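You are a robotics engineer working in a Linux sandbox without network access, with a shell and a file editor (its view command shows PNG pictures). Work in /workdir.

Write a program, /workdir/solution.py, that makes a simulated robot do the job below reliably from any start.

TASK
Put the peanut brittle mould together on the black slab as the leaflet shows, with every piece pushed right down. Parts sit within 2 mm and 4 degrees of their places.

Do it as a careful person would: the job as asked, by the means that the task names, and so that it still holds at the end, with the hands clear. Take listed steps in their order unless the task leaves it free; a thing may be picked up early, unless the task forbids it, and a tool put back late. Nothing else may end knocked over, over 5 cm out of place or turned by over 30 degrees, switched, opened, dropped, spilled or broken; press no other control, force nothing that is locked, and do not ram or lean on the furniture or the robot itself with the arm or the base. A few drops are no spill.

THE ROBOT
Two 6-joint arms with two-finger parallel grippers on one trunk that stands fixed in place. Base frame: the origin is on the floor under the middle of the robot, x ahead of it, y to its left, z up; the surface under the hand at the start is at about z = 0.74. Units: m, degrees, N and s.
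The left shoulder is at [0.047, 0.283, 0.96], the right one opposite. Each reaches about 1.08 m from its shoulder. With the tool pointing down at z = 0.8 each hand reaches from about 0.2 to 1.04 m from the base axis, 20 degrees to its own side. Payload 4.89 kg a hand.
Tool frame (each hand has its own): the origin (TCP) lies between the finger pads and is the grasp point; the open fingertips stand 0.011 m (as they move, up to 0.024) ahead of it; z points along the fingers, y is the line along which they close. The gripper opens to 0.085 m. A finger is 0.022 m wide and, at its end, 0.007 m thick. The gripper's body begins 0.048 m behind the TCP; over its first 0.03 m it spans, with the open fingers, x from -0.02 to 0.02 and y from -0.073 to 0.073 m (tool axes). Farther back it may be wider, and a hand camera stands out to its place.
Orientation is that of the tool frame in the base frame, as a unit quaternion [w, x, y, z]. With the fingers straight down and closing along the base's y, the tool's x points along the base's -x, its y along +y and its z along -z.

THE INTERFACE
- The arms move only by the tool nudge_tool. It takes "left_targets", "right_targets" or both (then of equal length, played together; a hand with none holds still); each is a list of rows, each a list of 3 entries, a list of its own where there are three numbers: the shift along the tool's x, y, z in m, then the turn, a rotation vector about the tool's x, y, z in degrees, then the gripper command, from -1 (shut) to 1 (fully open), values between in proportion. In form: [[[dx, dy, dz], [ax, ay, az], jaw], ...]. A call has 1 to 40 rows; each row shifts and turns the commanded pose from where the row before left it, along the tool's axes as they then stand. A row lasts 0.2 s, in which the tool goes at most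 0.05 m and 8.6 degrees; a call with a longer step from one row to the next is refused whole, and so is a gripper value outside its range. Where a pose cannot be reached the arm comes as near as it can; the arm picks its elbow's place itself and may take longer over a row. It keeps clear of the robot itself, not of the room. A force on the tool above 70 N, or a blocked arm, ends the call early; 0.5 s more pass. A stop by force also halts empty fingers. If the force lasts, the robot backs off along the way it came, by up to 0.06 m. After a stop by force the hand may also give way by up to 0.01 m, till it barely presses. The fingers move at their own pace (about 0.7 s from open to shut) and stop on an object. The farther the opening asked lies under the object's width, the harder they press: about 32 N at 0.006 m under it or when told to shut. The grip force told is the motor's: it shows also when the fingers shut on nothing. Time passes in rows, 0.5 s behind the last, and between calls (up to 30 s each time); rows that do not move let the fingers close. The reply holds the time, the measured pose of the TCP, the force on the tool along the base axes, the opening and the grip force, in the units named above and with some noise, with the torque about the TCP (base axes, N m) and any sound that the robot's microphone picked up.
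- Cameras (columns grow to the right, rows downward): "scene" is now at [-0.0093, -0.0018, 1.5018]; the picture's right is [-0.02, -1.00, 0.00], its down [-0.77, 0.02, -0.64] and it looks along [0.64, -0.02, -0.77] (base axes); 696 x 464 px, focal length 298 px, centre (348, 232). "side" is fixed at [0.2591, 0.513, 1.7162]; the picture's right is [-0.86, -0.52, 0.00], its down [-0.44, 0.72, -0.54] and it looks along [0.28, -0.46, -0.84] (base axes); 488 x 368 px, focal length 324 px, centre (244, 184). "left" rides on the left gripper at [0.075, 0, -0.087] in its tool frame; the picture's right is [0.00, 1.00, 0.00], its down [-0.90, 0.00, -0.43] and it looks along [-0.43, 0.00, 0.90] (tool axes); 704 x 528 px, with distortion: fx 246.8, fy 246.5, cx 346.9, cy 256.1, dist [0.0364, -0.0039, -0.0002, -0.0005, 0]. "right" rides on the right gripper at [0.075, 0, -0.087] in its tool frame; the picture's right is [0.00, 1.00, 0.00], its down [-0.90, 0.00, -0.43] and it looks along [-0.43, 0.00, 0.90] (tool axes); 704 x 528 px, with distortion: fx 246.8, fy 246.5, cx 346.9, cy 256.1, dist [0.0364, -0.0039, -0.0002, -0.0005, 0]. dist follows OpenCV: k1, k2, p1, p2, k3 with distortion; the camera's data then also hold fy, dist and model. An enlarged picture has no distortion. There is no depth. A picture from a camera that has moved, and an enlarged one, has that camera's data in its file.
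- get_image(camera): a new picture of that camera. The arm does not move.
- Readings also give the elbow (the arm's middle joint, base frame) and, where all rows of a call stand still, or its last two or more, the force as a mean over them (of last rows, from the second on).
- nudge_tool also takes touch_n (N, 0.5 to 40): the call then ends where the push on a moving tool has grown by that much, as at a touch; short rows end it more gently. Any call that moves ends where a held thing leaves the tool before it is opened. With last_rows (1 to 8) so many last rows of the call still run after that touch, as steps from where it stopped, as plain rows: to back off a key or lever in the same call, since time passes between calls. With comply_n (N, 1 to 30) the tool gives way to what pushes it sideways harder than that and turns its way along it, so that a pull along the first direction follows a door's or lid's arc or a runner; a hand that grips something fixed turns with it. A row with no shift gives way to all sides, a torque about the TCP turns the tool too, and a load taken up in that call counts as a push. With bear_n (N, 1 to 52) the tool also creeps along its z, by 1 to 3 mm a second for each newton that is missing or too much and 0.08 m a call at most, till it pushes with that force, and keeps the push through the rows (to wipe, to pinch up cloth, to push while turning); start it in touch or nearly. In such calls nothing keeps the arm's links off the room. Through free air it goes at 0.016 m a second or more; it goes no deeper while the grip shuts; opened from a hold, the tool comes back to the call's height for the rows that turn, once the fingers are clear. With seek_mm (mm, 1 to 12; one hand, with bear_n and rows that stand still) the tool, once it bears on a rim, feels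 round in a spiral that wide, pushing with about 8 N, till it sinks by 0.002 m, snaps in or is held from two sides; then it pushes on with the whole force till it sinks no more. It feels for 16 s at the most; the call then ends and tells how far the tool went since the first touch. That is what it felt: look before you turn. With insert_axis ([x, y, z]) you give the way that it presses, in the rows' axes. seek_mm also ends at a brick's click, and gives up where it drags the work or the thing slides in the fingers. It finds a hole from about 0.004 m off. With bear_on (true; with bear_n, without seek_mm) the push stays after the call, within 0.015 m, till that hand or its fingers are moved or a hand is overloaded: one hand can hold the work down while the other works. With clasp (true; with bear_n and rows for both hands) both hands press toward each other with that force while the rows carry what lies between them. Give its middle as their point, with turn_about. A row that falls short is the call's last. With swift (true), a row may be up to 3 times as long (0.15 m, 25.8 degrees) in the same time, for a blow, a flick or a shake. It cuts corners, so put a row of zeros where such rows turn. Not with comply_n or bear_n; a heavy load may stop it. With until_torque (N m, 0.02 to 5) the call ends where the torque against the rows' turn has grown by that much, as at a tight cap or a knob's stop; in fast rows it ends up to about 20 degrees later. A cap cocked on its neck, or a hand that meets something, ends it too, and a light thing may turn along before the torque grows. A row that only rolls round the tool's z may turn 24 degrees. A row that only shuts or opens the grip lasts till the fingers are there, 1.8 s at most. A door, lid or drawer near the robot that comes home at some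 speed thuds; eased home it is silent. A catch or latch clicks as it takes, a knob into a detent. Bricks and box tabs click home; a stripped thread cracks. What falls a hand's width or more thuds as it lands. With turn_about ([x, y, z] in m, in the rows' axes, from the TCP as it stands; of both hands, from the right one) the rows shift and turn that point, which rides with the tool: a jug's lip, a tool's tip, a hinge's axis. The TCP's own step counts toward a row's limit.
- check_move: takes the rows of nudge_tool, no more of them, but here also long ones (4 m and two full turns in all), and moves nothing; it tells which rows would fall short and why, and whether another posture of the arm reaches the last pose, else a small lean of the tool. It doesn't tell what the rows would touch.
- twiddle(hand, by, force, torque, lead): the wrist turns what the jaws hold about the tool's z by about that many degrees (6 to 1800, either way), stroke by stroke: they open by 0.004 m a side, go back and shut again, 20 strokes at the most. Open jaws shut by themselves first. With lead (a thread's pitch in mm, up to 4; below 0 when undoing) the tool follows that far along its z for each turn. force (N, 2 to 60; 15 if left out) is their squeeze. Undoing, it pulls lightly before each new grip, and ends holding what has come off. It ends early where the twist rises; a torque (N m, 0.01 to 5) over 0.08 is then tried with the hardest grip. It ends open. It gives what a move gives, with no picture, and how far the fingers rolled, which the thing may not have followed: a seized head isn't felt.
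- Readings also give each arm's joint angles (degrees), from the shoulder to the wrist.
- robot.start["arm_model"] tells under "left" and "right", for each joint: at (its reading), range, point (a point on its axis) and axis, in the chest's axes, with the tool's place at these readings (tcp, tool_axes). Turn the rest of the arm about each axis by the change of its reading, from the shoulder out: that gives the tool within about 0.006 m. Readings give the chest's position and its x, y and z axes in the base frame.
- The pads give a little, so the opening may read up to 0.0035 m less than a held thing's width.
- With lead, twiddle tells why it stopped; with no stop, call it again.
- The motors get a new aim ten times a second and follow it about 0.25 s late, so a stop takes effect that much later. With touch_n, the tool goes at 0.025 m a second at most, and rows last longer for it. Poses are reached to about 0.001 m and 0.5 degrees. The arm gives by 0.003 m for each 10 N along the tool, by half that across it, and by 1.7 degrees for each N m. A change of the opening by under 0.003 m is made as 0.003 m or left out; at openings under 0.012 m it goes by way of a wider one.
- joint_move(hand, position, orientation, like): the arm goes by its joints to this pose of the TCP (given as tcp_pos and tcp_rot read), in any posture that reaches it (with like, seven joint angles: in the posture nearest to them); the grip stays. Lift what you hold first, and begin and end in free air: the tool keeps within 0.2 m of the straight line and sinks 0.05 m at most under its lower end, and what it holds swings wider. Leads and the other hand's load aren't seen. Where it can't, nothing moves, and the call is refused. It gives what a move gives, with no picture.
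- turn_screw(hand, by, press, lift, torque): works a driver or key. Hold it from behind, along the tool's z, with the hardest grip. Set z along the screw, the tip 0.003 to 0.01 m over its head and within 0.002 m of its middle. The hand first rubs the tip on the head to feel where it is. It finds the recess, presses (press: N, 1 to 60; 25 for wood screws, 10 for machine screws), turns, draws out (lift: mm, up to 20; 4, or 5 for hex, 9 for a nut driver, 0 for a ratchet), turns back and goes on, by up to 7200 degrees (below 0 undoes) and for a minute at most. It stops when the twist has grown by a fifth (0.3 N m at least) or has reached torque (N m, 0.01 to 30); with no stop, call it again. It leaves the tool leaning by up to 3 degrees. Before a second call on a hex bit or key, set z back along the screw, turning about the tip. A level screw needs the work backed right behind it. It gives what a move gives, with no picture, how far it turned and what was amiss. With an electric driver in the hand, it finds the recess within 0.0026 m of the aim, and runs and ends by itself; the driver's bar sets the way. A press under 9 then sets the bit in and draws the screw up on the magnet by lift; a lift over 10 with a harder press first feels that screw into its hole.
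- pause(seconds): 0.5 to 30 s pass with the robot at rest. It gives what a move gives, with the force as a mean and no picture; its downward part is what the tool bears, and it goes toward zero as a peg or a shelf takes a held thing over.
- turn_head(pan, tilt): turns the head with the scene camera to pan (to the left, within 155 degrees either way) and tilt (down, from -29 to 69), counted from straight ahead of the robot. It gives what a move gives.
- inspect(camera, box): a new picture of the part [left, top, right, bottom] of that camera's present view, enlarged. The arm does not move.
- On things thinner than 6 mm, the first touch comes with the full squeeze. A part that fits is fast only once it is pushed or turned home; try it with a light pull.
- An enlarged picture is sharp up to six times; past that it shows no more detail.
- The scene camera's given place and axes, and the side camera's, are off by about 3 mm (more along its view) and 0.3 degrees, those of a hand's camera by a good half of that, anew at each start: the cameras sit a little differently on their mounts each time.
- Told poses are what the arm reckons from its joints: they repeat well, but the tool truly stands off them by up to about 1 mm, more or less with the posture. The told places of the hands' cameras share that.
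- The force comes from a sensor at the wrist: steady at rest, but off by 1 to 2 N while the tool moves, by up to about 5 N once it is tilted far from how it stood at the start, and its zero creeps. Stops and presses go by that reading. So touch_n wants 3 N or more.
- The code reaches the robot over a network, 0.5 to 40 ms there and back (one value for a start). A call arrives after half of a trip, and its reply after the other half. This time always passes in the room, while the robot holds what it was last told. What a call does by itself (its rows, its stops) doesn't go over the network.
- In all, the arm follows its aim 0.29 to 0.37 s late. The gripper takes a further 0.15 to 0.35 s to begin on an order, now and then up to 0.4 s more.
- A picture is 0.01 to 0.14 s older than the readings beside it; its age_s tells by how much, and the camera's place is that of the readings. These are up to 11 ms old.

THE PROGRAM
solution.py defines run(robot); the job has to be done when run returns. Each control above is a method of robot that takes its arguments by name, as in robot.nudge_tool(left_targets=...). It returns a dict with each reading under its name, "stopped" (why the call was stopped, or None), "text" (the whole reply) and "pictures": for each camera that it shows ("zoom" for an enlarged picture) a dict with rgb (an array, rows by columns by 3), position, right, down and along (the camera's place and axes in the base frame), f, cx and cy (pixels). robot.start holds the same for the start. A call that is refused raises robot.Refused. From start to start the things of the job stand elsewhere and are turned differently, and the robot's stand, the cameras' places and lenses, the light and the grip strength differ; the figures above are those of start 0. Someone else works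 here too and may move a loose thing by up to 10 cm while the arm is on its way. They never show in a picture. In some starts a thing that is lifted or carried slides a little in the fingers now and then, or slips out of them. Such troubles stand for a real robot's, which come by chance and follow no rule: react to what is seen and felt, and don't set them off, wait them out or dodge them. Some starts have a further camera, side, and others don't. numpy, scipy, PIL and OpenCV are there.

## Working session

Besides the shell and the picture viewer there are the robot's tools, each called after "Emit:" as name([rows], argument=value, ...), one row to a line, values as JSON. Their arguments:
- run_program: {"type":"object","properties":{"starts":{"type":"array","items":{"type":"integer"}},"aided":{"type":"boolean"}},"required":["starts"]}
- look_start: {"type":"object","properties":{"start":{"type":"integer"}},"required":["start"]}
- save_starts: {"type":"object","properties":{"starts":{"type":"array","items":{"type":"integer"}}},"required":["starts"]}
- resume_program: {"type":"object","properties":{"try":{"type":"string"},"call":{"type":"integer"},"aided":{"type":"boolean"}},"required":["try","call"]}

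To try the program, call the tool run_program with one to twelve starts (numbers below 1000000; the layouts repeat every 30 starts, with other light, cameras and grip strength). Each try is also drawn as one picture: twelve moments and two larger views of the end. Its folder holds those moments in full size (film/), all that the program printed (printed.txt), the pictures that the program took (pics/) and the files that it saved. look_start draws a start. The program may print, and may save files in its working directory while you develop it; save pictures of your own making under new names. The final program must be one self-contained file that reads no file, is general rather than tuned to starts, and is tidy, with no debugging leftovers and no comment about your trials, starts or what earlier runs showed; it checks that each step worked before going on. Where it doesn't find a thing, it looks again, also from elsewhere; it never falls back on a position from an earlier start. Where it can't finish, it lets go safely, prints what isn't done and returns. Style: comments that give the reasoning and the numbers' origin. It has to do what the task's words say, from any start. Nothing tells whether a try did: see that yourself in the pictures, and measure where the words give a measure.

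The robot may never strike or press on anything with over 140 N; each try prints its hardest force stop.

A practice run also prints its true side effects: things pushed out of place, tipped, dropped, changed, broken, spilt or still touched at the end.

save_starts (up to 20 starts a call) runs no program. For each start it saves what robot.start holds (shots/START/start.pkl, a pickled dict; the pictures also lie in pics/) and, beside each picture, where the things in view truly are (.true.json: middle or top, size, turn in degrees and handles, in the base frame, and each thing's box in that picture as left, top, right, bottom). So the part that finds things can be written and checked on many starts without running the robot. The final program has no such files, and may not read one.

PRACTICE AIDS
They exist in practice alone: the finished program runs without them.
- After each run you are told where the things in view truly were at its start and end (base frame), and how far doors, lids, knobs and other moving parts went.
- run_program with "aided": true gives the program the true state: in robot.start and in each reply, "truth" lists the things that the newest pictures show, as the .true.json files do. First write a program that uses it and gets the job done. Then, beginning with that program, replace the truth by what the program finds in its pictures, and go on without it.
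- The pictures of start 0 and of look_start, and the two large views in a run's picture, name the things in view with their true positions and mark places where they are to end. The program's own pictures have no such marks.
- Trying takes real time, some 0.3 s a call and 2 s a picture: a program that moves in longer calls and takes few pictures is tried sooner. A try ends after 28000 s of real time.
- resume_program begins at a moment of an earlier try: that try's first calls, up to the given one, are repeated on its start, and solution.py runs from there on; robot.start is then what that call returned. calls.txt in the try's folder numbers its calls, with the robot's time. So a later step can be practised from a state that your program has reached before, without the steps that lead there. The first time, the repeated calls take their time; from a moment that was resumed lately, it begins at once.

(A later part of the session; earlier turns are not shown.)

```bash
cd /workdir; cat dev/src/e_arm.py dev/src/e_grasp.py
```

```text
# ----------------------------------------------------------------------------------------- arms

class Chain:
    """An arm's kinematics, to know beforehand which poses and which ways round it can manage."""

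    def __init__(self, model, chest):
        used = [i for i, axis in enumerate(model["axis"]) if np.any(axis)]
        self.used = used
        self.at = np.array(model["at"])[used]
        self.low, self.high = np.array(model["range"])[used].T
        self.points = apply(chest, np.array(model["point"])[used])
        self.axes = unit(np.array(model["axis"])[used]) @ chest[:3, :3].T
        self.tool = chest @ pose(model["tcp"], turn(turn_of(np.array(model["tool_axes"]).T)))

    def forward(self, q):
        """Tool pose, and a point on and the direction of each joint's axis."""
        T, points, axes = np.eye(4), [], []
        for point, axis, angle in zip(self.points, self.axes, q - self.at):
            points.append(apply(T, point))
            axes.append(T[:3, :3] @ axis)
            R = turn(axis * angle)
            T = T @ pose(point - R @ point, R)
        return T @ self.tool, np.array(points), np.array(axes)

    def solve(self, goal, q, y_limit):
        """Joint angles for a pose close to that of q; None beyond reach, a joint's stop or y_limit."""
        for _ in range(12):
            T, points, axes = self.forward(q)
            error = np.r_[goal[:3, 3] - T[:3, 3], np.radians(turn_of(goal[:3, :3] @ T[:3, :3].T))]
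            if np.abs(error).max() < 1e-3:
                inside = np.all((q > self.low + 3) & (q < self.high - 3))
                return q if inside and points[2:, 1].max() < y_limit else None
            J = np.vstack([np.cross(axes, T[:3, 3] - points).T, axes.T])
            q = q + np.degrees(np.linalg.solve(J.T @ J + 1e-5 * np.eye(6), J.T @ error)).clip(-20, 20)
        return None


def between(A, B, spin, step, step_angle):
    """Poses from A to B on a straight line that starts and ends gently; the yaw changes by spin."""
    a, b = A[:3, :3], B[:3, :3]
    lean_a, lean_b = (turn_of(swing(-Z, R[:, 2])) for R in (a, b))
    rows = max(gap_between(A, B)[0] / step, np.hypot(spin, np.linalg.norm(lean_b - lean_a)) / step_angle)
    weights = np.ones(int(rows) + 1)
    if rows > 2:
        weights = np.r_[0.3, 0.7, weights[1:], 0.7, 0.3]
    return [pose(A[:3, 3] + t * (B[:3, 3] - A[:3, 3]),
                 turn(lean_a + t * (lean_b - lean_a)) @ turn(Z * (yaw_of(a) + t * spin)) @ DOWN)
            for t in np.cumsum(weights) / weights.sum()]


CAMERA_BOX = box((0.06, 0, -0.11), (0.035, 0.025, 0.025))
FULL_GAP = 0.085


class Hand:
    """One arm with its gripper and camera.  `readings` is shared between the two hands."""

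    def __init__(self, robot, side, readings):
        self.robot, self.side, self.readings = robot, side, readings
        self.outward = 1 if side == "left" else -1
        chest = pose(readings["chest position"], np.array(readings["chest axes"]).T)
        self.chain = Chain(readings["arm_model"][side], chest)
        self.opening = FULL_GAP       # as commanded
        self.y_limit = np.inf         # for the joints' middles, where a wall stands beside the arm
        self.lens = readings["pictures"][side]
        self.told_mount = inverse(self.pose) @ camera_pose(self.lens)
        self.correction = np.eye(4)   # from the camera's told pose to its true one
        self.cast = 1.0               # the camera's colour cast
        self.held, self.grip = None, None  # the piece in the fingers and its pose in the tool frame

    @property
    def pose(self):
        w, x, y, z = self.readings[self.side + "_tcp_rot"]
        return pose(self.readings[self.side + "_tcp_pos"], Rotation.from_quat((x, y, z, w)).as_matrix())

    @property
    def joints(self):
        return np.array(self.readings[self.side + "_joint angles"])[self.chain.used]

    @property
    def gap(self):
        return self.readings[self.side + "_finger_gap"]

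    @property
    def force(self):
        return np.array(self.readings[self.side + "_wrist_force"])

    @property
    def mount(self):
        return self.told_mount @ self.correction

    def boxes(self):
        """Gripper, camera and held piece in the tool frame."""
        load = placed(self.grip, self.held.shape.boxes) if self.held else []
        return gripper_boxes(max(self.gap, self.opening)) + [CAMERA_BOX] + load

    def plan(self, goals, step=0.04, start=None):
        """Row poses through the goals and the joint angles at the end; None if the arm can't do it."""
        A, q = start or (self.pose, self.joints)
        poses = []
        for B in goals:
            short = wrap(yaw_of(B[:3, :3]) - yaw_of(A[:3, :3]))
            for spin in (short, short - np.copysign(360, short)):  # the wrist has stops at 175
                leg, end = between(A, B, spin, step, 8.0), q
                for T in leg:
                    end = self.chain.solve(T, end, self.y_limit)
                    if end is None:
                        break
                else:
                    break
            else:
                return None
            poses += leg
            A, q = B, end
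        return poses, q

    def note(self, reply):
        """Take in a reply; a piece that has left the fingers is trouble."""
        self.readings.update(reply)
        if self.held:
            self.held.T = self.pose @ self.grip
            # A held 3 mm divider reads 2.9 mm.
            if self.gap < 0.4 * width_between_pads(self.held.shape, self.grip) or "left the tool" in (reply["stopped"] or ""):
                piece, self.held = self.held, None
                raise Trouble(f"a {piece.shape.name} slipped out of the fingers", piece.centre)
        return reply["stopped"]

    def play(self, poses, rest=0, **options):
        """Run the rows that lead through the poses, then `rest` still rows.  Returns why it stopped."""
        jaw = float(np.clip(2 * self.opening / FULL_GAP - 1, -1, 1))
        steps = [inverse(A) @ B for A, B in zip([self.pose] + poses, poses)] + [np.eye(4)] * rest
        rows = [[S[:3, 3].tolist(), turn_of(S[:3, :3]).tolist(), jaw] for S in steps]
        for first in range(0, len(rows), 40):
            stopped = self.note(self.robot.nudge_tool(**{self.side + "_targets": rows[first:first + 40]}, **options))
            if stopped:
                return stopped
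        return None

    def move(self, goal, step=0.02, rest=0, **options):
        way = self.plan([goal], step)
        if way is None:
            raise Trouble(f"the {self.side} arm cannot reach {goal[:3, 3].round(3)}")
        return self.play(way[0], rest, **options)

    def shift(self, by, **options):
        return self.move(shifted(self.pose, by), **options)

    def feel(self, by, force, step=2 * MM):
        """Go on until something pushes back; the arm's lag adds some 5 N for each mm of a row."""
        rows = int(np.linalg.norm(by) / step) + 1
        return self.play([shifted(self.pose, by * (k + 1) / rows) for k in range(rows)], touch_n=force)

    def set_opening(self, opening):
        self.opening = opening
        self.play([], rest=1)

    def aimed(self, eye, target):
        """The tool pose that puts the camera at `eye`, with the target well clear of the fingers."""
        R = pointing(0, target - eye) @ turn(Y * 9)
        return pose(eye - R @ self.mount[:3, 3], R)

    def picture(self, points=None):
        """An enlarged picture that takes in the points, or the camera's whole view."""
        size = np.array(self.lens["rgb"].shape[1::-1])
        corners = np.array([(0, 0), size])
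        if points is not None:
            local = apply(inverse(self.pose @ self.mount), points)
            corners = local[:, :2] / local[:, 2:].clip(0.01) * self.lens["f"] + (self.lens["cx"], self.lens["cy"])
        low = corners.min(0).clip(0, size - 100)
        high = corners.max(0).clip(low + 100, size)
        return self.robot.inspect(camera=self.side, box=[int(v) for v in (*low, *high)])["pictures"]["zoom"]

    def look(self, points=None, hidden_by=()):
        hidden_by = [*hidden_by, *placed(self.pose, gripper_boxes(self.gap))]
        return View(self.picture(points), self.correction, hidden_by, self.cast)

    def calibrate(self):
        """The camera sits some 2 mm off its told place; the open pads in its picture show how."""
        pads = Body(PADS, self.pose)
        view = View(self.picture(envelope(pads, 0.008).corners))
        self.correction, = fit([(pads, FIXED)], [view], reach=6 * MM, cameras=[(view, (2, 2, 3, 0.05, 0.05, 0.15))])
        log('camera', self.side, (self.correction[:3, 3] / MM).round(1), np.round(support(pads, [view]), 2))
        if min(support(pads, [view])) < 0.45:
            raise Trouble(f"the {self.side} camera does not show the fingers")


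# --------------------------------------------------------------------------------------- grasps
# A hold is the tool's pose in a piece's frame, a grip the piece's pose in the tool's frame.

DEEP = 19.5 * MM   # fingertips this far down the piece still stay 8 mm above the slab
APART = 45 * MM    # two grippers on one piece: their links are 39 mm wide
# How far from its middle a piece may be held on its way into the mould.  A short divider's
# fingers must pass between the long ones, which leave them 8 mm to either side.
OFF_MIDDLE = {RAIL: 62 * MM, WALL: 22 * MM, LONG: 47 * MM, SHORT: 5 * MM}


def width_between_pads(shape, grip):
    return 2 * shape.half[np.abs(grip[1, :3]).argmax()]


def hold_on(shape, face, along, camera_side, depth):
    """The hold that comes down on a face, with the fingertips `depth` beyond it."""
    x, z = camera_side * X, -face
    y = np.cross(z, x)
    back = np.abs(face) @ shape.half - depth + fingertip(2 * np.abs(y) @ shape.half)
    return pose(along * X + back * face, np.column_stack([x, y, z]))


def face_held(grip):
    """The face of the piece that looks toward the hand."""
    axis = 1 + np.abs(grip[2, 1:3]).argmax()
    return -np.sign(grip[2, axis]) * np.eye(3)[axis]


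def is_top(shape, face):
    return face[2] > 0.5 or (shape is RAIL and face[2] < -0.5)  # a rail is the same either way up


def ready_for_seat(shape, grip):
    return is_top(shape, face_held(grip)) and abs(inverse(grip)[0, 3]) < OFF_MIDDLE[shape]


def squared(grip):
    """The grip once the pads have shut: they centre the piece and turn its faces flat to theirs."""
    axis = np.abs(grip[1, :3]).argmax()
    pinch = grip[:3, 3] - grip[:3, 0] * grip[0, 3] / grip[0, 0]  # where its axis passes the pads
    R = swing(grip[:3, axis] * np.sign(grip[1, axis]), Y)
    return pose(pinch * (1, 0, 1), R) @ pose(-pinch) @ grip


def grasps(piece, hand):
    """(cost, hold, opening) for all the ways to take a piece from above, the cheapest first."""
    shape, R = piece.shape, piece.T[:3, :3]
    reach = int((shape.half[0] - 0.012) / MM)
    places = [s * MM for s in (0, 10, 20, 33, 46, 56, 72, 90, 110) if s <= reach]
    options = []
    for face, along, camera_side in itertools.product((Y, -Y, Z, -Z), {*places, *(-s for s in places)}, (1, -1)):
        if (R @ face)[2] < 0.6:
            continue
        yaw = abs(yaw_of(R @ hold_on(shape, face, 0, camera_side, 0)[:3, :3]))
        cost = 3 * (1 - (R @ face)[2]) + (yaw / 180) ** 3 + abs(along) / 0.06
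        if is_top(shape, face):
            cost += 8 * (abs(along) > OFF_MIDDLE[shape] - MM)  # two handovers to mend that
        elif abs(face[1]):
            cost += 4 + max(APART - abs(along), 0) / 0.02 + 8 * (APART - abs(along) > OFF_MIDDLE[shape] - MM)
            # With its top toward the other hand the wrist needn't go to its stop for the handover.
            cost += 0.9 * (shape is not RAIL and camera_side * face[1] * hand.outward < 0)
        else:
            cost += 8
        width = 2 * shape.half[2 if face[1] else 1]
        for depth in (DEEP, 15 * MM, 8 * MM, 5 * MM, 0.0):
            if (depth < 10 * MM and not face[1]) or (depth == 0 and shape.wooden):
                continue  # only flat steel is too thin for more: 0 stands for "down to the ground"
            hold = hold_on(shape, face, along, camera_side, depth)
            pivot = pose(along * X)
            for lean, slack in itertools.product((0, -5, 5, -10, 10, -15, 15), (16 * MM, 10 * MM, 6 * MM)):
                if depth or not lean:
                    options.append((cost + (DEEP - depth) / 0.02 + (lean / 9) ** 2 + 0.006 / slack,
                                    pivot @ pose(R=turn(X * lean)) @ inverse(pivot) @ hold, width + slack))
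    return sorted(options, key=lambda option: option[0])
```

```bash
cd /workdir; cat dev/src/f_job.py
```

```text
# ------------------------------------------------------------------------------------ the table

HIGH = TABLE_Z + 0.33      # a TCP at this height passes over the leaflet, which is 0.265 tall
CARRY_Z = TABLE_Z + 0.065  # a carried piece's lowest point: 19 mm over the mould, and a short fall


class Seat:
    """A piece's place on the slab, and the kind of piece whose notches take its two ends."""

    def __init__(self, shape, x, y, yaw, bearer):
        self.shape, self.bearer = shape, bearer
        self.T = pose((x, y, SLAB.half[2] + HEIGHT / 2), turn(Z * yaw))
        self.entry = HEIGHT if bearer else PIN_HEIGHT  # it first meets something this far up


# The leaflet's order.  A rail's grooves are on its +y side, so these yaws turn them inward.
SEATS = ([Seat(RAIL, 0, PIN_Y, 180, None), Seat(RAIL, 0, -PIN_Y, 0, None)]
         + [Seat(WALL, x, 0, 90, RAIL) for x in (-WALL_X, WALL_X)]
         + [Seat(LONG, 0, y, 0, WALL) for y in (LONG_Y, -LONG_Y)]
         + [Seat(SHORT, x, 0, 90, RAIL) for x in SHORT_XS])


def twins(shape):
    """The turns after which a piece looks the same."""
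    return np.eye(4), pose(R=turn((Y if shape is RAIL else Z) * 180))


def patch(centre, half):
    """The corners of a level rectangle, to frame a picture."""
    return centre + CORNERS[::2] * (*half, 0)


class Workplace:
    """What is known to be on the table, how to move among it and how to look at it."""

    def __init__(self, robot):
        self.robot, self.readings = robot, dict(robot.start)
        self.left, self.right = self.hands = [Hand(robot, side, self.readings) for side in ("left", "right")]
        self.room, self.leaflet = [TABLE], []
        self.slab, self.boards, self.loose, self.seated = None, {}, [], {}
        self.surveys = 0

    def other(self, hand):
        return self.right if hand is self.left else self.left

    def hand_for(self, point):
        """The hand on that side of the slab, unless it is full."""
        hand = self.left if point[1] > self.slab.centre[1] else self.right
        return self.other(hand) if hand.held else hand

    def bodies(self, but=None):
        return [body for body in (self.slab, *self.boards.values(), *self.loose, *self.seated.values())
                if body is not but]

    def obstacles(self, but=None):
        return self.room + self.leaflet + [part for body in self.bodies(but) for part in body.boxes()]

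    def missing(self, shape):
        at_hand = [*self.loose, *self.seated.values(), *(hand.held for hand in self.hands if hand.held)]
        return sum(seat.shape is shape for seat in SEATS) - sum(body.shape is shape for body in at_hand)

    # ------------------------------------------------------------------------------------ moving

    def route(self, hand, goal):
        """The first of some ever higher and wider ways to the goal that touches nothing."""
        start, moving, other = hand.pose, hand.boxes(), self.other(hand)
        fixed = self.obstacles() + placed(other.pose, other.boxes())
        room = min(0.01, *(clearance(placed(T, moving), fixed) - MM for T in (start, goal)))
        ways = [[goal]]
        for z in (TABLE_Z + 0.12, TABLE_Z + 0.2, HIGH):
            up, over = (shifted(T, Z * max(z - T[2, 3], 0)) for T in (start, goal))
            ways += [[up, goal], [over, goal], [up, over, goal],
                     [up, shifted(up, -0.07 * X), shifted(over, -0.07 * X), over, goal]]
        for goals in ways:
            way = hand.plan(goals, 0.03 if hand.held else 0.045)
            if way and all(clearance(placed(T, moving), fixed, 0.011) > room for T in way[0]):
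                return way[0]
        return None

    def travel(self, hand, *goals, rest=0):
        """Go to the first of these poses that can be reached; the arm needs two rows to come to rest."""
        for goal in goals:
            way = hand.plan([goal]) and self.route(hand, goal)
            if way:
                stopped = hand.play(way, rest)
                if stopped or gap_between(hand.pose, goal)[0] > 0.01:
                    raise Trouble(f"the {hand.side} arm did not get there: {stopped}")
                return
        raise Trouble(f"no way for the {hand.side} arm to {goals[0][:3, 3].round(2)}")

    def park(self, hand):
        """Out of the other hand's way; a piece is kept low, in case it falls."""
        place = np.array([0.42, self.slab.centre[1] + (0.36 if hand is self.left else -0.5),
                          TABLE_Z + 0.12 if hand.held else HIGH])
        if np.linalg.norm(hand.pose[:3, 3] - place) > 0.05:
            self.travel(hand, *(pose(place - hand.outward * less * Y, DOWN) for less in (0, 0.04)))

    # ----------------------------------------------------------------------------------- looking

    def view(self, hand, eye, target, half):
        """Look at a patch of the table from `eye`, or from nearer the arm's home if need be."""
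        hand.opening = FULL_GAP
        home = unit(np.array([0.5, 0.2 * hand.outward, HIGH + 0.1]) - eye)
        self.travel(hand, *(hand.aimed(eye + home * by, target) for by in np.arange(0, 0.25, 0.03)), rest=2)
        return hand.look(patch(target, half), self.leaflet)

    def spot_slab(self):
        """Roughly, with the head's camera; with the head turned if the first picture won't do."""
        picture = self.readings["pictures"].get("scene")
        grippers = [(T, half + 0.008) for hand in self.hands for T, half in placed(hand.pose, gripper_boxes(hand.gap))]
        for pan in (0, 20, -20, None):
            self.slab = picture and find_plate(View(picture, hidden_by=grippers), SLAB, blackness, (0.65, 0), (0.35, 0.5))
            if self.slab:
                return
            if pan is None:
                raise Trouble("the slab is nowhere to be seen")
            self.robot.turn_head(pan=pan, tilt=50)
            picture = self.robot.get_image(camera="scene")["pictures"]["scene"]

    def follow_slab(self, guess, views, reach):
        """Measure the slab; what is on it has gone along with it."""
        slab = Body(SLAB, guess.T)
        fit([(slab, ON_TABLE)], views, self.bodies(but=self.slab), reach)
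        for body in self.seated.values():
            body.T = slab.T @ inverse(self.slab.T) @ body.T
        self.slab = slab

    def find_slab(self, hand):
        """From a wide view above it, which also shows the camera's colour cast: the slab is grey."""
        self.park(self.other(hand))
        hand.opening = FULL_GAP
        self.travel(hand, pose((*self.slab.centre[:2] + (-0.03, 0.06 * hand.outward), HIGH), DOWN), rest=2)
        view = hand.look(hidden_by=self.leaflet)
        self.follow_slab(find_plate(view, SLAB, blackness, self.slab.centre[:2], (0.3, 0.3)) or self.slab, [view], 15 * MM)
        log('slab', show(self.slab), np.round(support(self.slab, [view], self.bodies()), 2))
        if min(support(self.slab, [view], self.bodies())) < 0.25:
            raise Trouble("the slab is not to be seen", self.slab.centre)
        if not self.seated:
            colours, valid, _ = view.overhead(TABLE_Z + 2 * SLAB.half[2], self.slab.centre[:2], (0.06, 0.06), 2 * MM)
            grey = np.median(colours[valid], axis=0) * hand.cast
            hand.cast = grey / grey.mean()
        return view

    def find_room(self, view):
        """The leaflet behind the slab and the wall left of the table; unseen, they count as close."""
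        hand, (x, y, _) = self.left, self.slab.centre
        front = free_table(view, self.slab.centre + 0.125 * X, 0, 0.2, 0.1) or x + 0.15
        self.leaflet = [box((front + 0.1, y, TABLE_Z + 0.135), (0.105, 0.27, 0.135))]
        self.travel(hand, pose((x - 0.08, y + 0.28, HIGH), DOWN), rest=2)
        edge = free_table(hand.look(), self.slab.centre + (-0.1, 0.47, 0), 1, 0.4, 0.15) or y + 0.55
        self.room = [TABLE, box((0.6, edge + 0.11, 1), (2, 0.1, 1))]
        hand.y_limit = edge - 0.045  # the wrist's housings are that thick
        log('room', round(front - x, 3), round(edge - y, 3))

    def survey(self, place, half=(0.19, 0.21)):
        """Bring up to date what lies loose in a patch of the table.  Returns the views."""
        centre, hand = np.array([*place[:2], TABLE_Z + 0.02]), self.hand_for(place)
        self.park(self.other(hand))
        # From a triangle, as any straight edge lies well across two of its sides; a new one each time.
        self.surveys += 1
        views = [self.view(hand, centre + 1.8 * half[1] * (turn(Z * angle) @ (0.26, 0, 1) - 0.1 * X), centre, half)
                 for angle in 47 * self.surveys + np.array([0, 120, 240])]
        keep('survey', views, self)

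        def in_patch(body):
            return np.all(np.abs(body.centre - centre)[:2] < np.array(half) - 0.04)

        for shape in (RAIL_BOARD, DIVIDER_BOARD):
            board = self.boards.get(shape)
            if board is None or (in_patch(board) and min(support(board, views, self.bodies())) < 0.4):
                board = find_plate(views[0], shape, yellowness, centre[:2], (0.3, 0.3))
                if board:
                    fit([(board, ON_TABLE)], views, reach=12 * MM)
                    log('board', show(board), np.round(support(board, views), 2))
                    if min(support(board, views)) > 0.42:
                        self.boards[shape] = board
        for piece in [piece for piece in self.loose if in_patch(piece)]:
            fit([(piece, SURVEYED)], views, self.bodies())
            piece.merit = merit(piece, views, self.bodies())
            if piece.merit < LIKELY:
                log('   gone', show(piece), round(piece.merit, 1))
                self.loose.remove(piece)
        for piece in find_pieces(views, [shape for shape in OFF_MIDDLE if self.missing(shape) > 0], self.bodies()):
            log('   found', show(piece), round(piece.merit, 1))
            self.loose.append(piece)
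        for piece in sorted(self.loose, key=lambda piece: piece.merit):
            if self.missing(piece.shape) < 0:
                self.loose.remove(piece)
        return views

    def search(self, shape, near):
        """Survey one patch after the other for missing pieces; not for long while others are at hand."""
        places = [self.slab.centre + (dx, dy, 0) for dx, dy in
                  ((0.02, 0.36), (0, 0), (0.02, -0.36), (-0.18, 0.18), (-0.18, -0.18), (0, -0.6))]
        for count, place in enumerate([near, *sorted(places, key=lambda place: np.linalg.norm(place - near))]):
            if not self.missing(shape) or (count > 1 and any(piece.shape is shape for piece in self.loose)):
                return
            self.survey(place)

    # ------------------------------------------------------------------------ checking the mould

    def misfit(self, piece, seat):
        """How far a piece's corners are off their places in the seat, sideways and upward."""
        ideal = CORNERS * piece.shape.half
        offs = [apply(inverse(self.slab.T @ seat.T) @ piece.T @ twin, ideal) - ideal for twin in twins(piece.shape)]
        off = min(offs, key=np.linalg.norm)
        return np.abs(off[:, :2]).max(), off[:, 2].max()

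    def shows(self, body, views):
        """Whether the views have its edges, as far as nothing hides them."""
        return (edge_responses(body, views, self.bodies())[0] - 0.25).sum() >= 0

    def check_mould(self, views):
        """Measure the mould anew; returns the seats that look empty or whose pieces are off."""
        keep('mould', views, self)
        self.follow_slab(self.slab, views, 6 * MM)
        sigma = (0.7, 0.7, 0.1, 0.3, 0.05, 0.3) if len(views) == 1 else (0.7, 0.7, 2, 0.3, 1, 0.3)  # one shows no depth
        fit([(self.slab, UNMOVED)] + [(body, sigma) for body in self.seated.values()], views, self.bodies(),
            3 * MM, [(view, ARM_ERROR) for view in views])
        log('mould', np.round(support(self.slab, views, self.bodies()), 2), *['%s(%.1f %.1f|%.2f)' % (b.shape.name[0], *np.array(self.misfit(b, s)) / MM, support(b, views, self.bodies())[0]) for s, b in self.seated.items()])
        wrong = []
        for seat, body in self.seated.items():
            if not self.shows(body, views) or np.greater(self.misfit(body, seat), (2.5 * MM, 1.8 * MM)).any():
                wrong.append(seat)
        return wrong
```

```bash
cd /workdir; cat dev/src/g_job.py; cat dev/hook.py
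```

```text
# -------------------------------------------------------------------------------------- the job

# Rubs over the rim for a piece that has missed its notches: mm along it, mm across it.  The arm
# moves in steps of 1 mm, while a groove leaves 0.6 mm to either side.
WIGGLES = ((0, 1), (0, 2), (1.5, 1.5), (-3, 1.5), (1.5, 2.5))


class Job(Workplace):
    """The steps that put the pieces into the mould."""

    def __init__(self, robot):
        super().__init__(robot)
        self.prepared = False
        self.last_seen = {}  # for each kind of piece, where to look first for a missing one
        self.botched = []    # tool poses of grasps that failed

    # -------------------------------------------------------------------------------- picking up

    def best_grasp(self, piece, hand, dearest):
        """The cheapest grasp with room for the fingers that the arm can reach, if under `dearest`."""
        fixed = [part for part in self.obstacles(but=piece) if clearance([part], piece.boxes(), 0.2) < 0.2]
        above = hand.plan([pose((0.5, piece.centre[1] * 0.7, HIGH), DOWN)])
        out_of_reach = set()
        for cost, hold, opening in grasps(piece, hand):
            if cost >= dearest:
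                return None
            T, width = piece.T @ hold, width_between_pads(piece.shape, inverse(hold))
            key = (*hold[:3, :2].round(2).flat, hold[0, 3].round(3))
            if (key in out_of_reach or any(np.less(gap_between(T, other), (0.008, 20)).all() for other in self.botched[-3:])
                    or any(clearance(placed(T, gripper_boxes(gap) + [CAMERA_BOX]), fixed, 0.002) < MM for gap in (opening, width))):
                continue
            if above and hand.plan([T @ pose(-0.12 * Z), T, shifted(T, 0.07 * Z)], 0.08, (above[0][-1], above[1])):
                return cost, hold, opening
            out_of_reach.add(key)
        return None

    def choose(self, shape):
        """The piece that is in the way, or else easiest to take, with its hand and grasp."""
        best, dearest = None, 60
        pieces = [piece for piece in self.loose if piece.shape is shape]
        for piece in sorted(pieces, key=lambda piece: np.linalg.norm(piece.centre - self.slab.centre)):
            raised = placed(pose(6 * MM * Z), piece.boxes())
            covered = clearance(raised, [part for other in self.loose if other is not piece for part in other.boxes()] + [TABLE]) < -MM
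            on_slab = clearance(piece.boxes(), [(self.slab.T, SLAB.half + (0, 0, 0.1))]) < 0
            near = self.hand_for(piece.centre)
            for hand in (near, self.other(near)):
                extra = (20 * covered + 20 * (not on_slab) + 2 * (hand is not near)
                         + 10 * np.linalg.norm(piece.centre - self.slab.centre))
                grasp = self.best_grasp(piece, hand, dearest - extra)
                if grasp:
                    dearest, best = grasp[0] + extra, (hand, piece, *grasp[1:])
        if best is None:
            self.botched = []
            raise Trouble(f"no {shape.name} can be " + ("got hold of" if pieces else "seen"), pieces[0].centre if pieces else None)
        log('choose', best[0].side, show(best[1]), 'cost', round(dearest, 1), 'hold', (best[2][:3, 3] / MM).round(), best[2][:3, 2].round(2), round(best[3], 3))
        return best

    def measure(self, hand, piece, sigma, reach):
        """Fit a piece in a new picture, and make sure that it is where it was thought to be."""
        other = self.other(hand)
        view = hand.look(envelope(piece, 0.012).corners, self.leaflet + placed(other.pose, gripper_boxes(other.gap)))
        keep('measure', [view], self)
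        log('   measure', end=' ') or setattr(self, 'before', piece.T)
        fit([(piece, sigma)], [view], self.bodies(), reach)
        log(show(piece), 'moved', (apply(inverse(self.before), piece.centre) / MM).round(1), np.round([*support(piece, [view], self.bodies()), material(piece, [view], self.bodies())], 2))
        if support(piece, [view], self.bodies())[0] < 0.35 or not (other.held or material(piece, [view], self.bodies()) > 0.4):
            raise Trouble(f"the {piece.shape.name} is not where it was", piece.centre)

    def take(self, hand, piece, hold, opening):
        """Close in on a piece, looking twice on the way since it may get moved, and shut on it."""
        hand.opening = FULL_GAP
        self.travel(hand, piece.T @ hold @ pose(-0.12 * Z), rest=2)
        self.measure(hand, piece, SURVEYED, 5 * MM)
        hand.opening = opening
        hand.move(piece.T @ hold @ pose(-0.035 * Z), rest=3)
        self.measure(hand, piece, (1, 1, 0.5, 0.3, 0.3, 0.5), 3 * MM)
        width = width_between_pads(piece.shape, inverse(hold))
        depth = np.abs(hold[:3, 2]) @ piece.shape.half + hold[:3, 3] @ hold[:3, 2] + fingertip(width)
        # The fingers grow longer as they shut; for flat steel they go down till they meet the ground.
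        growth = fingertip(width) - fingertip(opening)
        goal = piece.T @ hold @ pose(Z * (growth + 7 * MM) * (depth < MM))
        hand.move(piece.T @ hold @ pose(-(depth + 4 * MM) * Z), touch_n=5)
        if hand.feel(goal[:3, 3] - hand.pose[:3, 3], 4):
            short = (inverse(hand.pose) @ piece.T @ hold)[2, 3]
            log('   touched, short by', round(short / MM, 1))
            if short > 4 * MM:
                raise Trouble("the fingers met something on their way down", piece.centre)
            hand.shift(-hand.pose[:3, 2] * np.floor(growth / MM) * MM)
        hand.set_opening(0)
        log('   shut', hand.gap, hand.force, (inverse(hand.pose) @ piece.T)[:3, 3].round(4))
        if not 0.5 * width < hand.gap < width + 2.5 * MM:
            raise Trouble(f"the fingers did not get the {piece.shape.name}", piece.centre)
        hand.held, hand.grip = piece, squared(inverse(hand.pose) @ piece.T)

    def pick(self, shape):
        self.search(shape, self.last_seen[shape])
        hand, piece, hold, opening = self.choose(shape)
        self.park(self.other(hand))
        self.botched.append(piece.T @ hold)
        try:
            self.take(hand, piece, hold, opening)
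        finally:  # it is in the hand now, or has to be looked for anew
            self.loose.remove(piece)
        self.lift(hand)
        self.botched.pop()
        return hand

    def lift(self, hand):
        rise = max(CARRY_Z - hand.held.corners[:, 2].min(), 0.02)
        if hand.shift(rise * Z, step=0.012):
            raise Trouble(f"the {hand.held.shape.name} does not come free", hand.held.centre)

    def set_down(self, hand):
        """Press the held piece on a free bit of table, which also squares it in the fingers."""
        piece, fixed = hand.held, self.obstacles()
        spots = [pose((*self.slab.centre[:2] + (dx, dy * hand.outward), hand.pose[2, 3]), pointing(yaw_of(hand.pose[:3, :3])))
                 for dx in (-0.19, -0.23) for dy in (0.05, 0.15, -0.05, 0.25)]
        drop = apply(spots[0] @ hand.grip, CORNERS * piece.shape.half)[:, 2].min() - TABLE_Z
        self.travel(hand, *sorted(spots, key=lambda spot: -clearance(placed(shifted(spot, -drop * Z), hand.boxes()), fixed[1:], 0.015)))
        hand.shift(-(drop - 0.02) * Z, step=0.012)
        if not hand.feel(-0.03 * Z, 14):
            raise Trouble("the table is not where it should be")
        R = piece.T[:3, :3]
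        axis = np.abs(R[2]).argmax()
        piece.T = pose((*piece.centre[:2], TABLE_Z + piece.shape.half[axis]), swing(R[:, axis] * np.sign(R[2, axis]), Z) @ R)
        log('   set down', ((inverse(hand.grip) @ inverse(hand.pose) @ piece.T)[:3, 3] / MM).round(1))
        hand.grip = inverse(hand.pose) @ piece.T

    # ------------------------------------------------------------------------------ handing over

    def hand_over(self, giver):
        """Pass the piece on, a quarter turn nearer to being held by its top and its middle."""
        taker, piece = self.other(giver), giver.held
        shape, face, given = piece.shape, face_held(giver.grip), inverse(giver.grip)[0, 3]
        away = -np.copysign(1, given)
        if face[1]:
            faces, along = (Z, -Z) if shape is RAIL else (Z,), away * max(APART - abs(given), 0)
        else:
            faces, along = (Y, -Y), away * (APART + MM)
        self.park(taker)
        options = []
        for new, camera_side, spin in itertools.product(faces, (1, -1), (0, -15, 15, -30, 30)):
            # The piece points away from the robot and each hand leans 45 degrees to its own side.
            up, side = unit(face + new), unit(face - new) * giver.outward
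            T = pose((self.slab.centre[0] - 0.13, self.slab.centre[1], TABLE_Z + 0.1),
                     turn(Z * spin) @ np.array([np.cross(side, up), side, up]))
            hold = hold_on(shape, new, along, camera_side, DEEP if new[2] else 0.012)
            offer, accept = T @ inverse(giver.grip), T @ hold
            options.append((abs(spin) + (abs(yaw_of(offer[:3, :3])) + abs(yaw_of(accept[:3, :3]))) / 6, offer, accept, hold))
        for _, offer, accept, hold in sorted(options, key=lambda option: option[0]):
            if giver.plan([offer]) and taker.plan([accept @ pose(-0.12 * Z), accept]):
                break
        else:
            raise Trouble("the hands cannot meet")
        log('hand over', giver.side, face, round(given, 3), 'yaws', round(yaw_of(offer[:3, :3])), round(yaw_of(accept[:3, :3])))
        self.travel(giver, offer)
        self.take(taker, piece, hold, width_between_pads(shape, inverse(hold)) + 0.018)
        giver.held = None
        giver.set_opening(giver.gap + 0.016)
        giver.move(giver.pose @ pose(-0.08 * Z))
        self.park(giver)
        return taker

    # -------------------------------------------------------------------------------- putting in

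    def target(self, seat):
        """Where a piece has to go: the pieces that take its ends have play of their own."""
        ideal = self.slab.T @ seat.T
        ends = apply(ideal, np.outer((-1, 1), seat.shape.half[0] * X))
        bearers = [(self.slab.T @ other.T, body) for other, body in self.seated.items() if other.shape is seat.bearer]
        for end in ends if bearers else ():
            place, body = min(bearers, key=lambda bearer: np.linalg.norm(bearer[0][:3, 3] - end))
            end[:] = apply(body.T @ inverse(place), end)
        return pose((*ends.mean(0)[:2], ideal[2, 3]), turn(Z * heading(ends[1] - ends[0])))

    def line_up(self, hand, seat):
        """The tool's pose with the piece right down in its seat, from one picture of both.

        The camera is in the piece's middle plane, so what counts most is seen best: how far the
        piece is to the side of its grooves.  Errors of arm and camera are the same for both.
        """
        piece, target = hand.held, self.target(seat)
        upright = [hand.grip @ twin for twin in twins(piece.shape) if (hand.grip @ twin)[2, 2] < 0]
        hand.grip = min(upright, key=lambda grip: abs(yaw_of((target @ inverse(grip))[:3, :3])))
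        # The camera sees 0.12 m along the piece.  A near end is held back from its groove, so that
        # both show plainly; for a far end the hand goes on till the camera sees its place.
        end = hand.grip[0, 3] + piece.shape.half[0]
        over = shifted(target, Z * (CARRY_Z + HEIGHT / 2 - target[2, 3])) @ inverse(hand.grip)
        self.travel(hand, over @ pose(X * (-0.012 if end < 0.1 else end - 0.095)), rest=2)
        view = hand.look(apply(hand.pose, patch(np.array([0.07, 0, 0.05]), (0.07, 0.09))), self.leaflet)
        keep('line_up', [view], self)
        told = view.T
        mould = list(self.seated.values()) if seat.bearer else [self.slab]
        others = self.bodies() + [envelope(piece, 2 * MM)]
        fit([(body, UNMOVED) for body in mould], [view], others, 3 * MM, [(view, ARM_ERROR)])
        met = np.concatenate([edge_responses(body, [view], others)[0] for body in mould]).mean()
        to_told = told @ inverse(view.T)
        piece.T = inverse(to_told) @ hand.pose @ hand.grip
        log('   line up: arm', ((apply(to_told, piece.centre) - piece.centre) / MM).round(2), turn_of(to_told[:3, :3]).round(2), 'met', round(met, 2)) or setattr(self, 'before', piece.T)
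        slide(piece, [view], 6 * MM)
        fit([(piece, (2, 0.7, 1.5, 0.05, 0.3, 0.3))], [view], reach=1.5 * MM)
        log('      in hand', (apply(inverse(self.before), piece.centre) / MM).round(2), turn_of((inverse(self.before) @ piece.T)[:3, :3]).round(2), np.round(support(piece, [view]), 2))
        if met < 0.4 or support(piece, [view])[0] < 0.3:
            raise Trouble(f"the {piece.shape.name} or its seat does not show as it should", self.slab.centre)
        hand.grip = inverse(hand.pose) @ to_told @ piece.T
        return to_told @ target @ inverse(hand.grip)

    def insert(self, hand, seat):
        """Bring the held piece into its seat and let go of it there.

        With some 5 N on one end a piece turns in the fingers and jams, so all of this is gentle.
        """
        piece, down = hand.held, self.line_up(hand, seat)

        def height():
            return hand.pose[2, 3] - down[2, 3]

        hand.move(shifted(down, Z * (seat.entry + 6 * MM)), step=4 * MM, rest=1)  # it may have slid down 4 mm
        for along, across in (*WIGGLES, (0, 0)):
            if height() > seat.entry - 5 * MM:
                hand.feel(Z * (seat.entry - 7 * MM - height()), 3, MM)
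            if height() < seat.entry - 5 * MM:
                hand.feel(Z * (-6 * MM - height()), 6)
                across = min(across, 1)
            log('   down to', round(height() / MM, 1), hand.force, ((inverse(down) @ hand.pose)[:2, 3] / MM).round(2), turn_of((inverse(down) @ hand.pose)[:3, :3]).round(2))
            if height() < 6 * MM or not across:
                break
            pressed = hand.pose @ pose(np.array([along, 0, 2]) * MM)
            hand.play([pressed @ pose(Y * MM * across * k, turn(Z * yaw)) for k, yaw in
                       ((0, 0), (1, 0), (1, 0.5), (0, 0.5), (-1, 0.5), (-1, -0.5), (0, -0.5), (1, -0.5), (0, 0)) for _ in range(2)])
        if height() > 6 * MM:
            raise Trouble(f"the {piece.shape.name} does not go in", self.slab.centre)
        piece.T, hand.held = self.target(seat), None
        self.seated[seat] = piece
        hand.set_opening(hand.gap + 0.013)
        hand.shift(Z * (piece.centre[2] + HEIGHT / 2 + 0.035 - hand.pose[2, 3]))

    def push_down(self, hand, seat, along):
        """Press on a piece with the shut fingers; how far they get shows whether it is right down."""
        place, now = self.slab.T @ seat.T, yaw_of(hand.pose[:3, :3])
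        tip = apply(place, (along, 3.5 * MM, HEIGHT / 2 + fingertip(0)))  # one finger's middle on it
        hand.set_opening(0)
        self.travel(hand, pose(tip + 0.011 * Z, pointing(now + wrap(heading(place[:3, 0]) - now, 180))))
        hand.feel(-0.019 * Z, 15)
        proud = hand.pose[2, 3] - tip[2]
        log('   pushed: proud', round(proud / MM, 2), hand.force)
        hand.shift(0.03 * Z)
        return abs(proud) < 1.6 * MM

    # --------------------------------------------------------------------------------- the whole

    def prepare(self):
        self.spot_slab()
        for hand in self.hands:
            hand.calibrate()
        self.find_room(self.find_slab(self.left))
        self.find_slab(self.right)
        for side, shapes in ((-1, (WALL, SHORT)), (1, (RAIL, LONG))):
            place = self.slab.centre + (0.02, 0.36 * side, 0)
            self.last_seen.update(dict.fromkeys(shapes, place))
            self.survey(place, (0.2, 0.23))
        self.prepared = True

    def install(self, seat):
        hand = next((hand for hand in self.hands if hand.held), None) or self.pick(seat.shape)
        if hand.held.shape is not seat.shape:  # an earlier piece has come out again
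            self.put_away(hand)
            return
        while not ready_for_seat(seat.shape, hand.grip):
            hand = self.hand_over(hand)
        self.park(self.other(hand))
        self.insert(hand, seat)
        down = self.push_down(hand, seat, 0)
        view = self.view(hand, self.slab.centre + (-0.02, 0, 0.27), self.slab.centre + 0.02 * Z, (0.11, 0.16))
        if self.check_mould([view]) or not down:
            raise Trouble("the mould is not as it should be", self.slab.centre)

    def put_away(self, hand):
        self.set_down(hand)
        self.loose.append(hand.held)
        hand.held = None
        self.back_off(hand)

    def back_off(self, hand):
        if hand.pose[2, 3] < TABLE_Z + 0.2:
            hand.set_opening(min(max(hand.gap + 0.012 * (hand.opening == 0), hand.opening), FULL_GAP))
            hand.move(hand.pose @ pose(-0.07 * Z))

    def mend_mould(self):
        """Look at the mould from three sides, press down what stands high and give up what is off."""
        hand = self.hand_for(self.slab.centre)
        self.find_slab(hand)
        views = self.survey(self.slab.centre, (0.15, 0.19))
        for seat in self.check_mould(views):
            if self.shows(self.seated[seat], views):
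                self.loose.append(self.seated[seat])
            del self.seated[seat]
        for seat, piece in itertools.product(SEATS, list(self.loose)):
            if seat not in self.seated and piece.shape is seat.shape and np.less(self.misfit(piece, seat), (2 * MM, 9 * MM)).all():
                self.loose.remove(piece)
                self.seated[seat] = piece
                piece.T = self.slab.T @ seat.T
                if not all([self.push_down(hand, seat, side * (seat.shape.half[0] - 0.025)) for side in (-1, 1)]):
                    self.loose.append(self.seated.pop(seat))

    def recover(self, where):
        """Get the hands clear, and look again at the place of a trouble."""
        for hand in sorted(self.hands, key=lambda hand: bool(hand.held)):
            if hand.held:
                self.lift(hand)
            else:
                self.back_off(hand)
        if where is None:
            return
        holder = next((hand for hand in self.hands if hand.held), None)
        if holder and ready_for_seat(holder.held.shape, holder.grip):
            self.set_down(holder)
            self.lift(holder)
        if np.linalg.norm((where - self.slab.centre)[:2]) < 0.1:
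            self.mend_mould()
        elif not holder:
            self.survey(where)

    def next_seat(self):
        return next((seat for seat in SEATS if seat not in self.seated), None)

    def assemble(self):
        """Work through the seats; a trouble is met by a new look and a new try, six times in a row."""
        trouble, tries, most = None, 0, 0
        while tries < 7:
            try:
                if not self.prepared:
                    self.prepare()
                elif trouble:
                    self.recover(getattr(trouble, "where", None))
                trouble = None
                while self.next_seat():
                    self.install(self.next_seat())
                    if len(self.seated) > most:
                        tries, most = 0, len(self.seated)
                self.mend_mould()
                if not self.next_seat():
                    return None
            except (Trouble, self.robot.Refused) as caught:
                log('TROUBLE', caught)
                trouble = caught
                if getattr(trouble, "where", None) is not None and self.prepared and self.next_seat():
                    self.last_seen[self.next_seat().shape] = trouble.where
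            tries += 1
        return trouble or Trouble("a piece does not stay in its seat")

    def withdraw(self):
        """Lay down what is still held and take the hands away."""
        for hand in sorted(self.hands, key=lambda hand: bool(hand.held)):
            try:
                if hand.held:
                    self.lift(hand)
                    self.put_away(hand)
                else:
                    self.back_off(hand)
                if self.slab:
                    self.park(hand)
            except (Trouble, self.robot.Refused) as trouble:
                print(f"The {hand.side} hand could not withdraw: {trouble}")


def run(robot):
    job = Job(robot)
    trouble = job.assemble()
    job.withdraw()
    if trouble:
        print(f"Not done, since {trouble}.  Not in the mould:",
              ", ".join(seat.shape.name for seat in SEATS if seat not in job.seated) or "nothing")


# ---- development hook: records every reply, logs to a file
import pickle as _pk, time as _tm, builtins as _bi, traceback as _tb
_run=run
def log(*a,end='\n'):
    with open('log.txt','a') as f: _bi.print('[%d]'%NCALL,*a,file=f,end=end)
def show(b):
    R=b.T[:3,:3]
    return '%-13s %s yaw %7.2f pitch %5.2f roll %6.2f'%(b.shape.name,(b.centre*1000).round(1),heading(R[:,0]),np.degrees(np.arcsin(R[2,0])),np.degrees(np.arctan2(R[2,1],R[2,2])))
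_K=[]
def state(job):
    d=lambda b:(b.shape.name,b.T.copy())
    return dict(slab=d(job.slab),boards=[d(b) for b in job.boards.values()],leaflet=job.leaflet,loose=[d(b) for b in job.loose],seated={SEATS.index(k):d(b) for k,b in job.seated.items()},room=job.room,
        hands={h.side:dict(correction=h.correction,y_limit=h.y_limit,opening=h.opening,held=h.held and d(h.held),grip=h.grip,pose=h.pose) for h in job.hands})
def keep(tag,views,job):
    _K.append(dict(tag=tag,call=NCALL,views=[(v._n,v.T.copy(),v._hid,v._cast) for v in views],state=state(job)))
_vi=View.__init__
def _vinit(s,picture,correction=np.eye(4),hidden_by=(),cast=1.0):
    _vi(s,picture,correction,hidden_by,cast); s._n=NCALL; s._hid=list(hidden_by); s._cast=cast
View.__init__=_vinit
class _Rec:
    def __init__(s,r): s._r=r; s.start=r.start; s.Refused=r.Refused; s.calls=[('start',{},s._strip(r.start))]; s.t=0
    def _strip(s,d):
        d=dict(d); d['pictures']={k:{a:b for a,b in v.items() if a!='rgb'} for k,v in d.get('pictures',{}).items()}; return d
    def __getattr__(s,n):
        def f(**k):
            snapshot(); r=getattr(s._r,n)(**k); s.calls.append((n,k,s._strip(r))); s.t=r.get('time_s',s.t)
            global NCALL; NCALL=len(s.calls)-1
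            if r.get('stopped') and 'as much as was asked' not in r['stopped']: log('      STOP t',s.t,r['stopped'][:110])
            return r
        return f
NCALL=0
def run(robot):
    rec=_Rec(robot); t=_tm.time(); c=_tm.process_time()
    try: _run(rec)
    except Exception: log(_tb.format_exc()); raise
    finally:
        _pk.dump(rec.calls,open('calls.pkl','wb')); _pk.dump(_K,open('keep.pkl','wb')); _pk.dump(_SNAP,open('snap.pkl','wb')); log('real',round(_tm.time()-t),'cpu',round(_tm.process_time()-c),'sim',rec.t)

# ---- snapshots of the job, one before each call, for resuming
import io as _io
_NAMED=lambda:{**{('shape',s.name):s for s in (RAIL,WALL,LONG,SHORT,SLAB,RAIL_BOARD,DIVIDER_BOARD)},**{('seat',i):s for i,s in enumerate(SEATS)}}
_JOB=[];_SNAP={}
_wi=Workplace.__init__
def _winit(s,robot): _wi(s,robot); _JOB[:]=[s]
Workplace.__init__=_winit
def snapshot():
    if not _JOB: return
    j=_JOB[0]; ids={id(v):k for k,v in _NAMED().items()}
    class P(_pk.Pickler):
        def persistent_id(s,o):
            if id(o) in ids: return ids[id(o)]
            if o is j.robot: return ('robot',)
            if isinstance(o,type) and o.__name__ in('Body','Hand','Chain','Job','Workplace'): return ('class',o.__name__)
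            if isinstance(o,np.ndarray) and o.ndim==3 and o.dtype==np.uint8: return ('rgb',o.shape)
    f=_io.BytesIO(); P(f).dump(j); _SNAP[NCALL]=f.getvalue()
def restore(data,robot):
    named=_NAMED()
    class U(_pk.Unpickler):
        def persistent_load(s,k): return robot if k[0]=='robot' else globals()[k[1]] if k[0]=='class' else np.zeros(k[1],np.uint8) if k[0]=='rgb' else named[k]
    j=U(_io.BytesIO(data)).load(); _JOB[:]=[j]; return j
```

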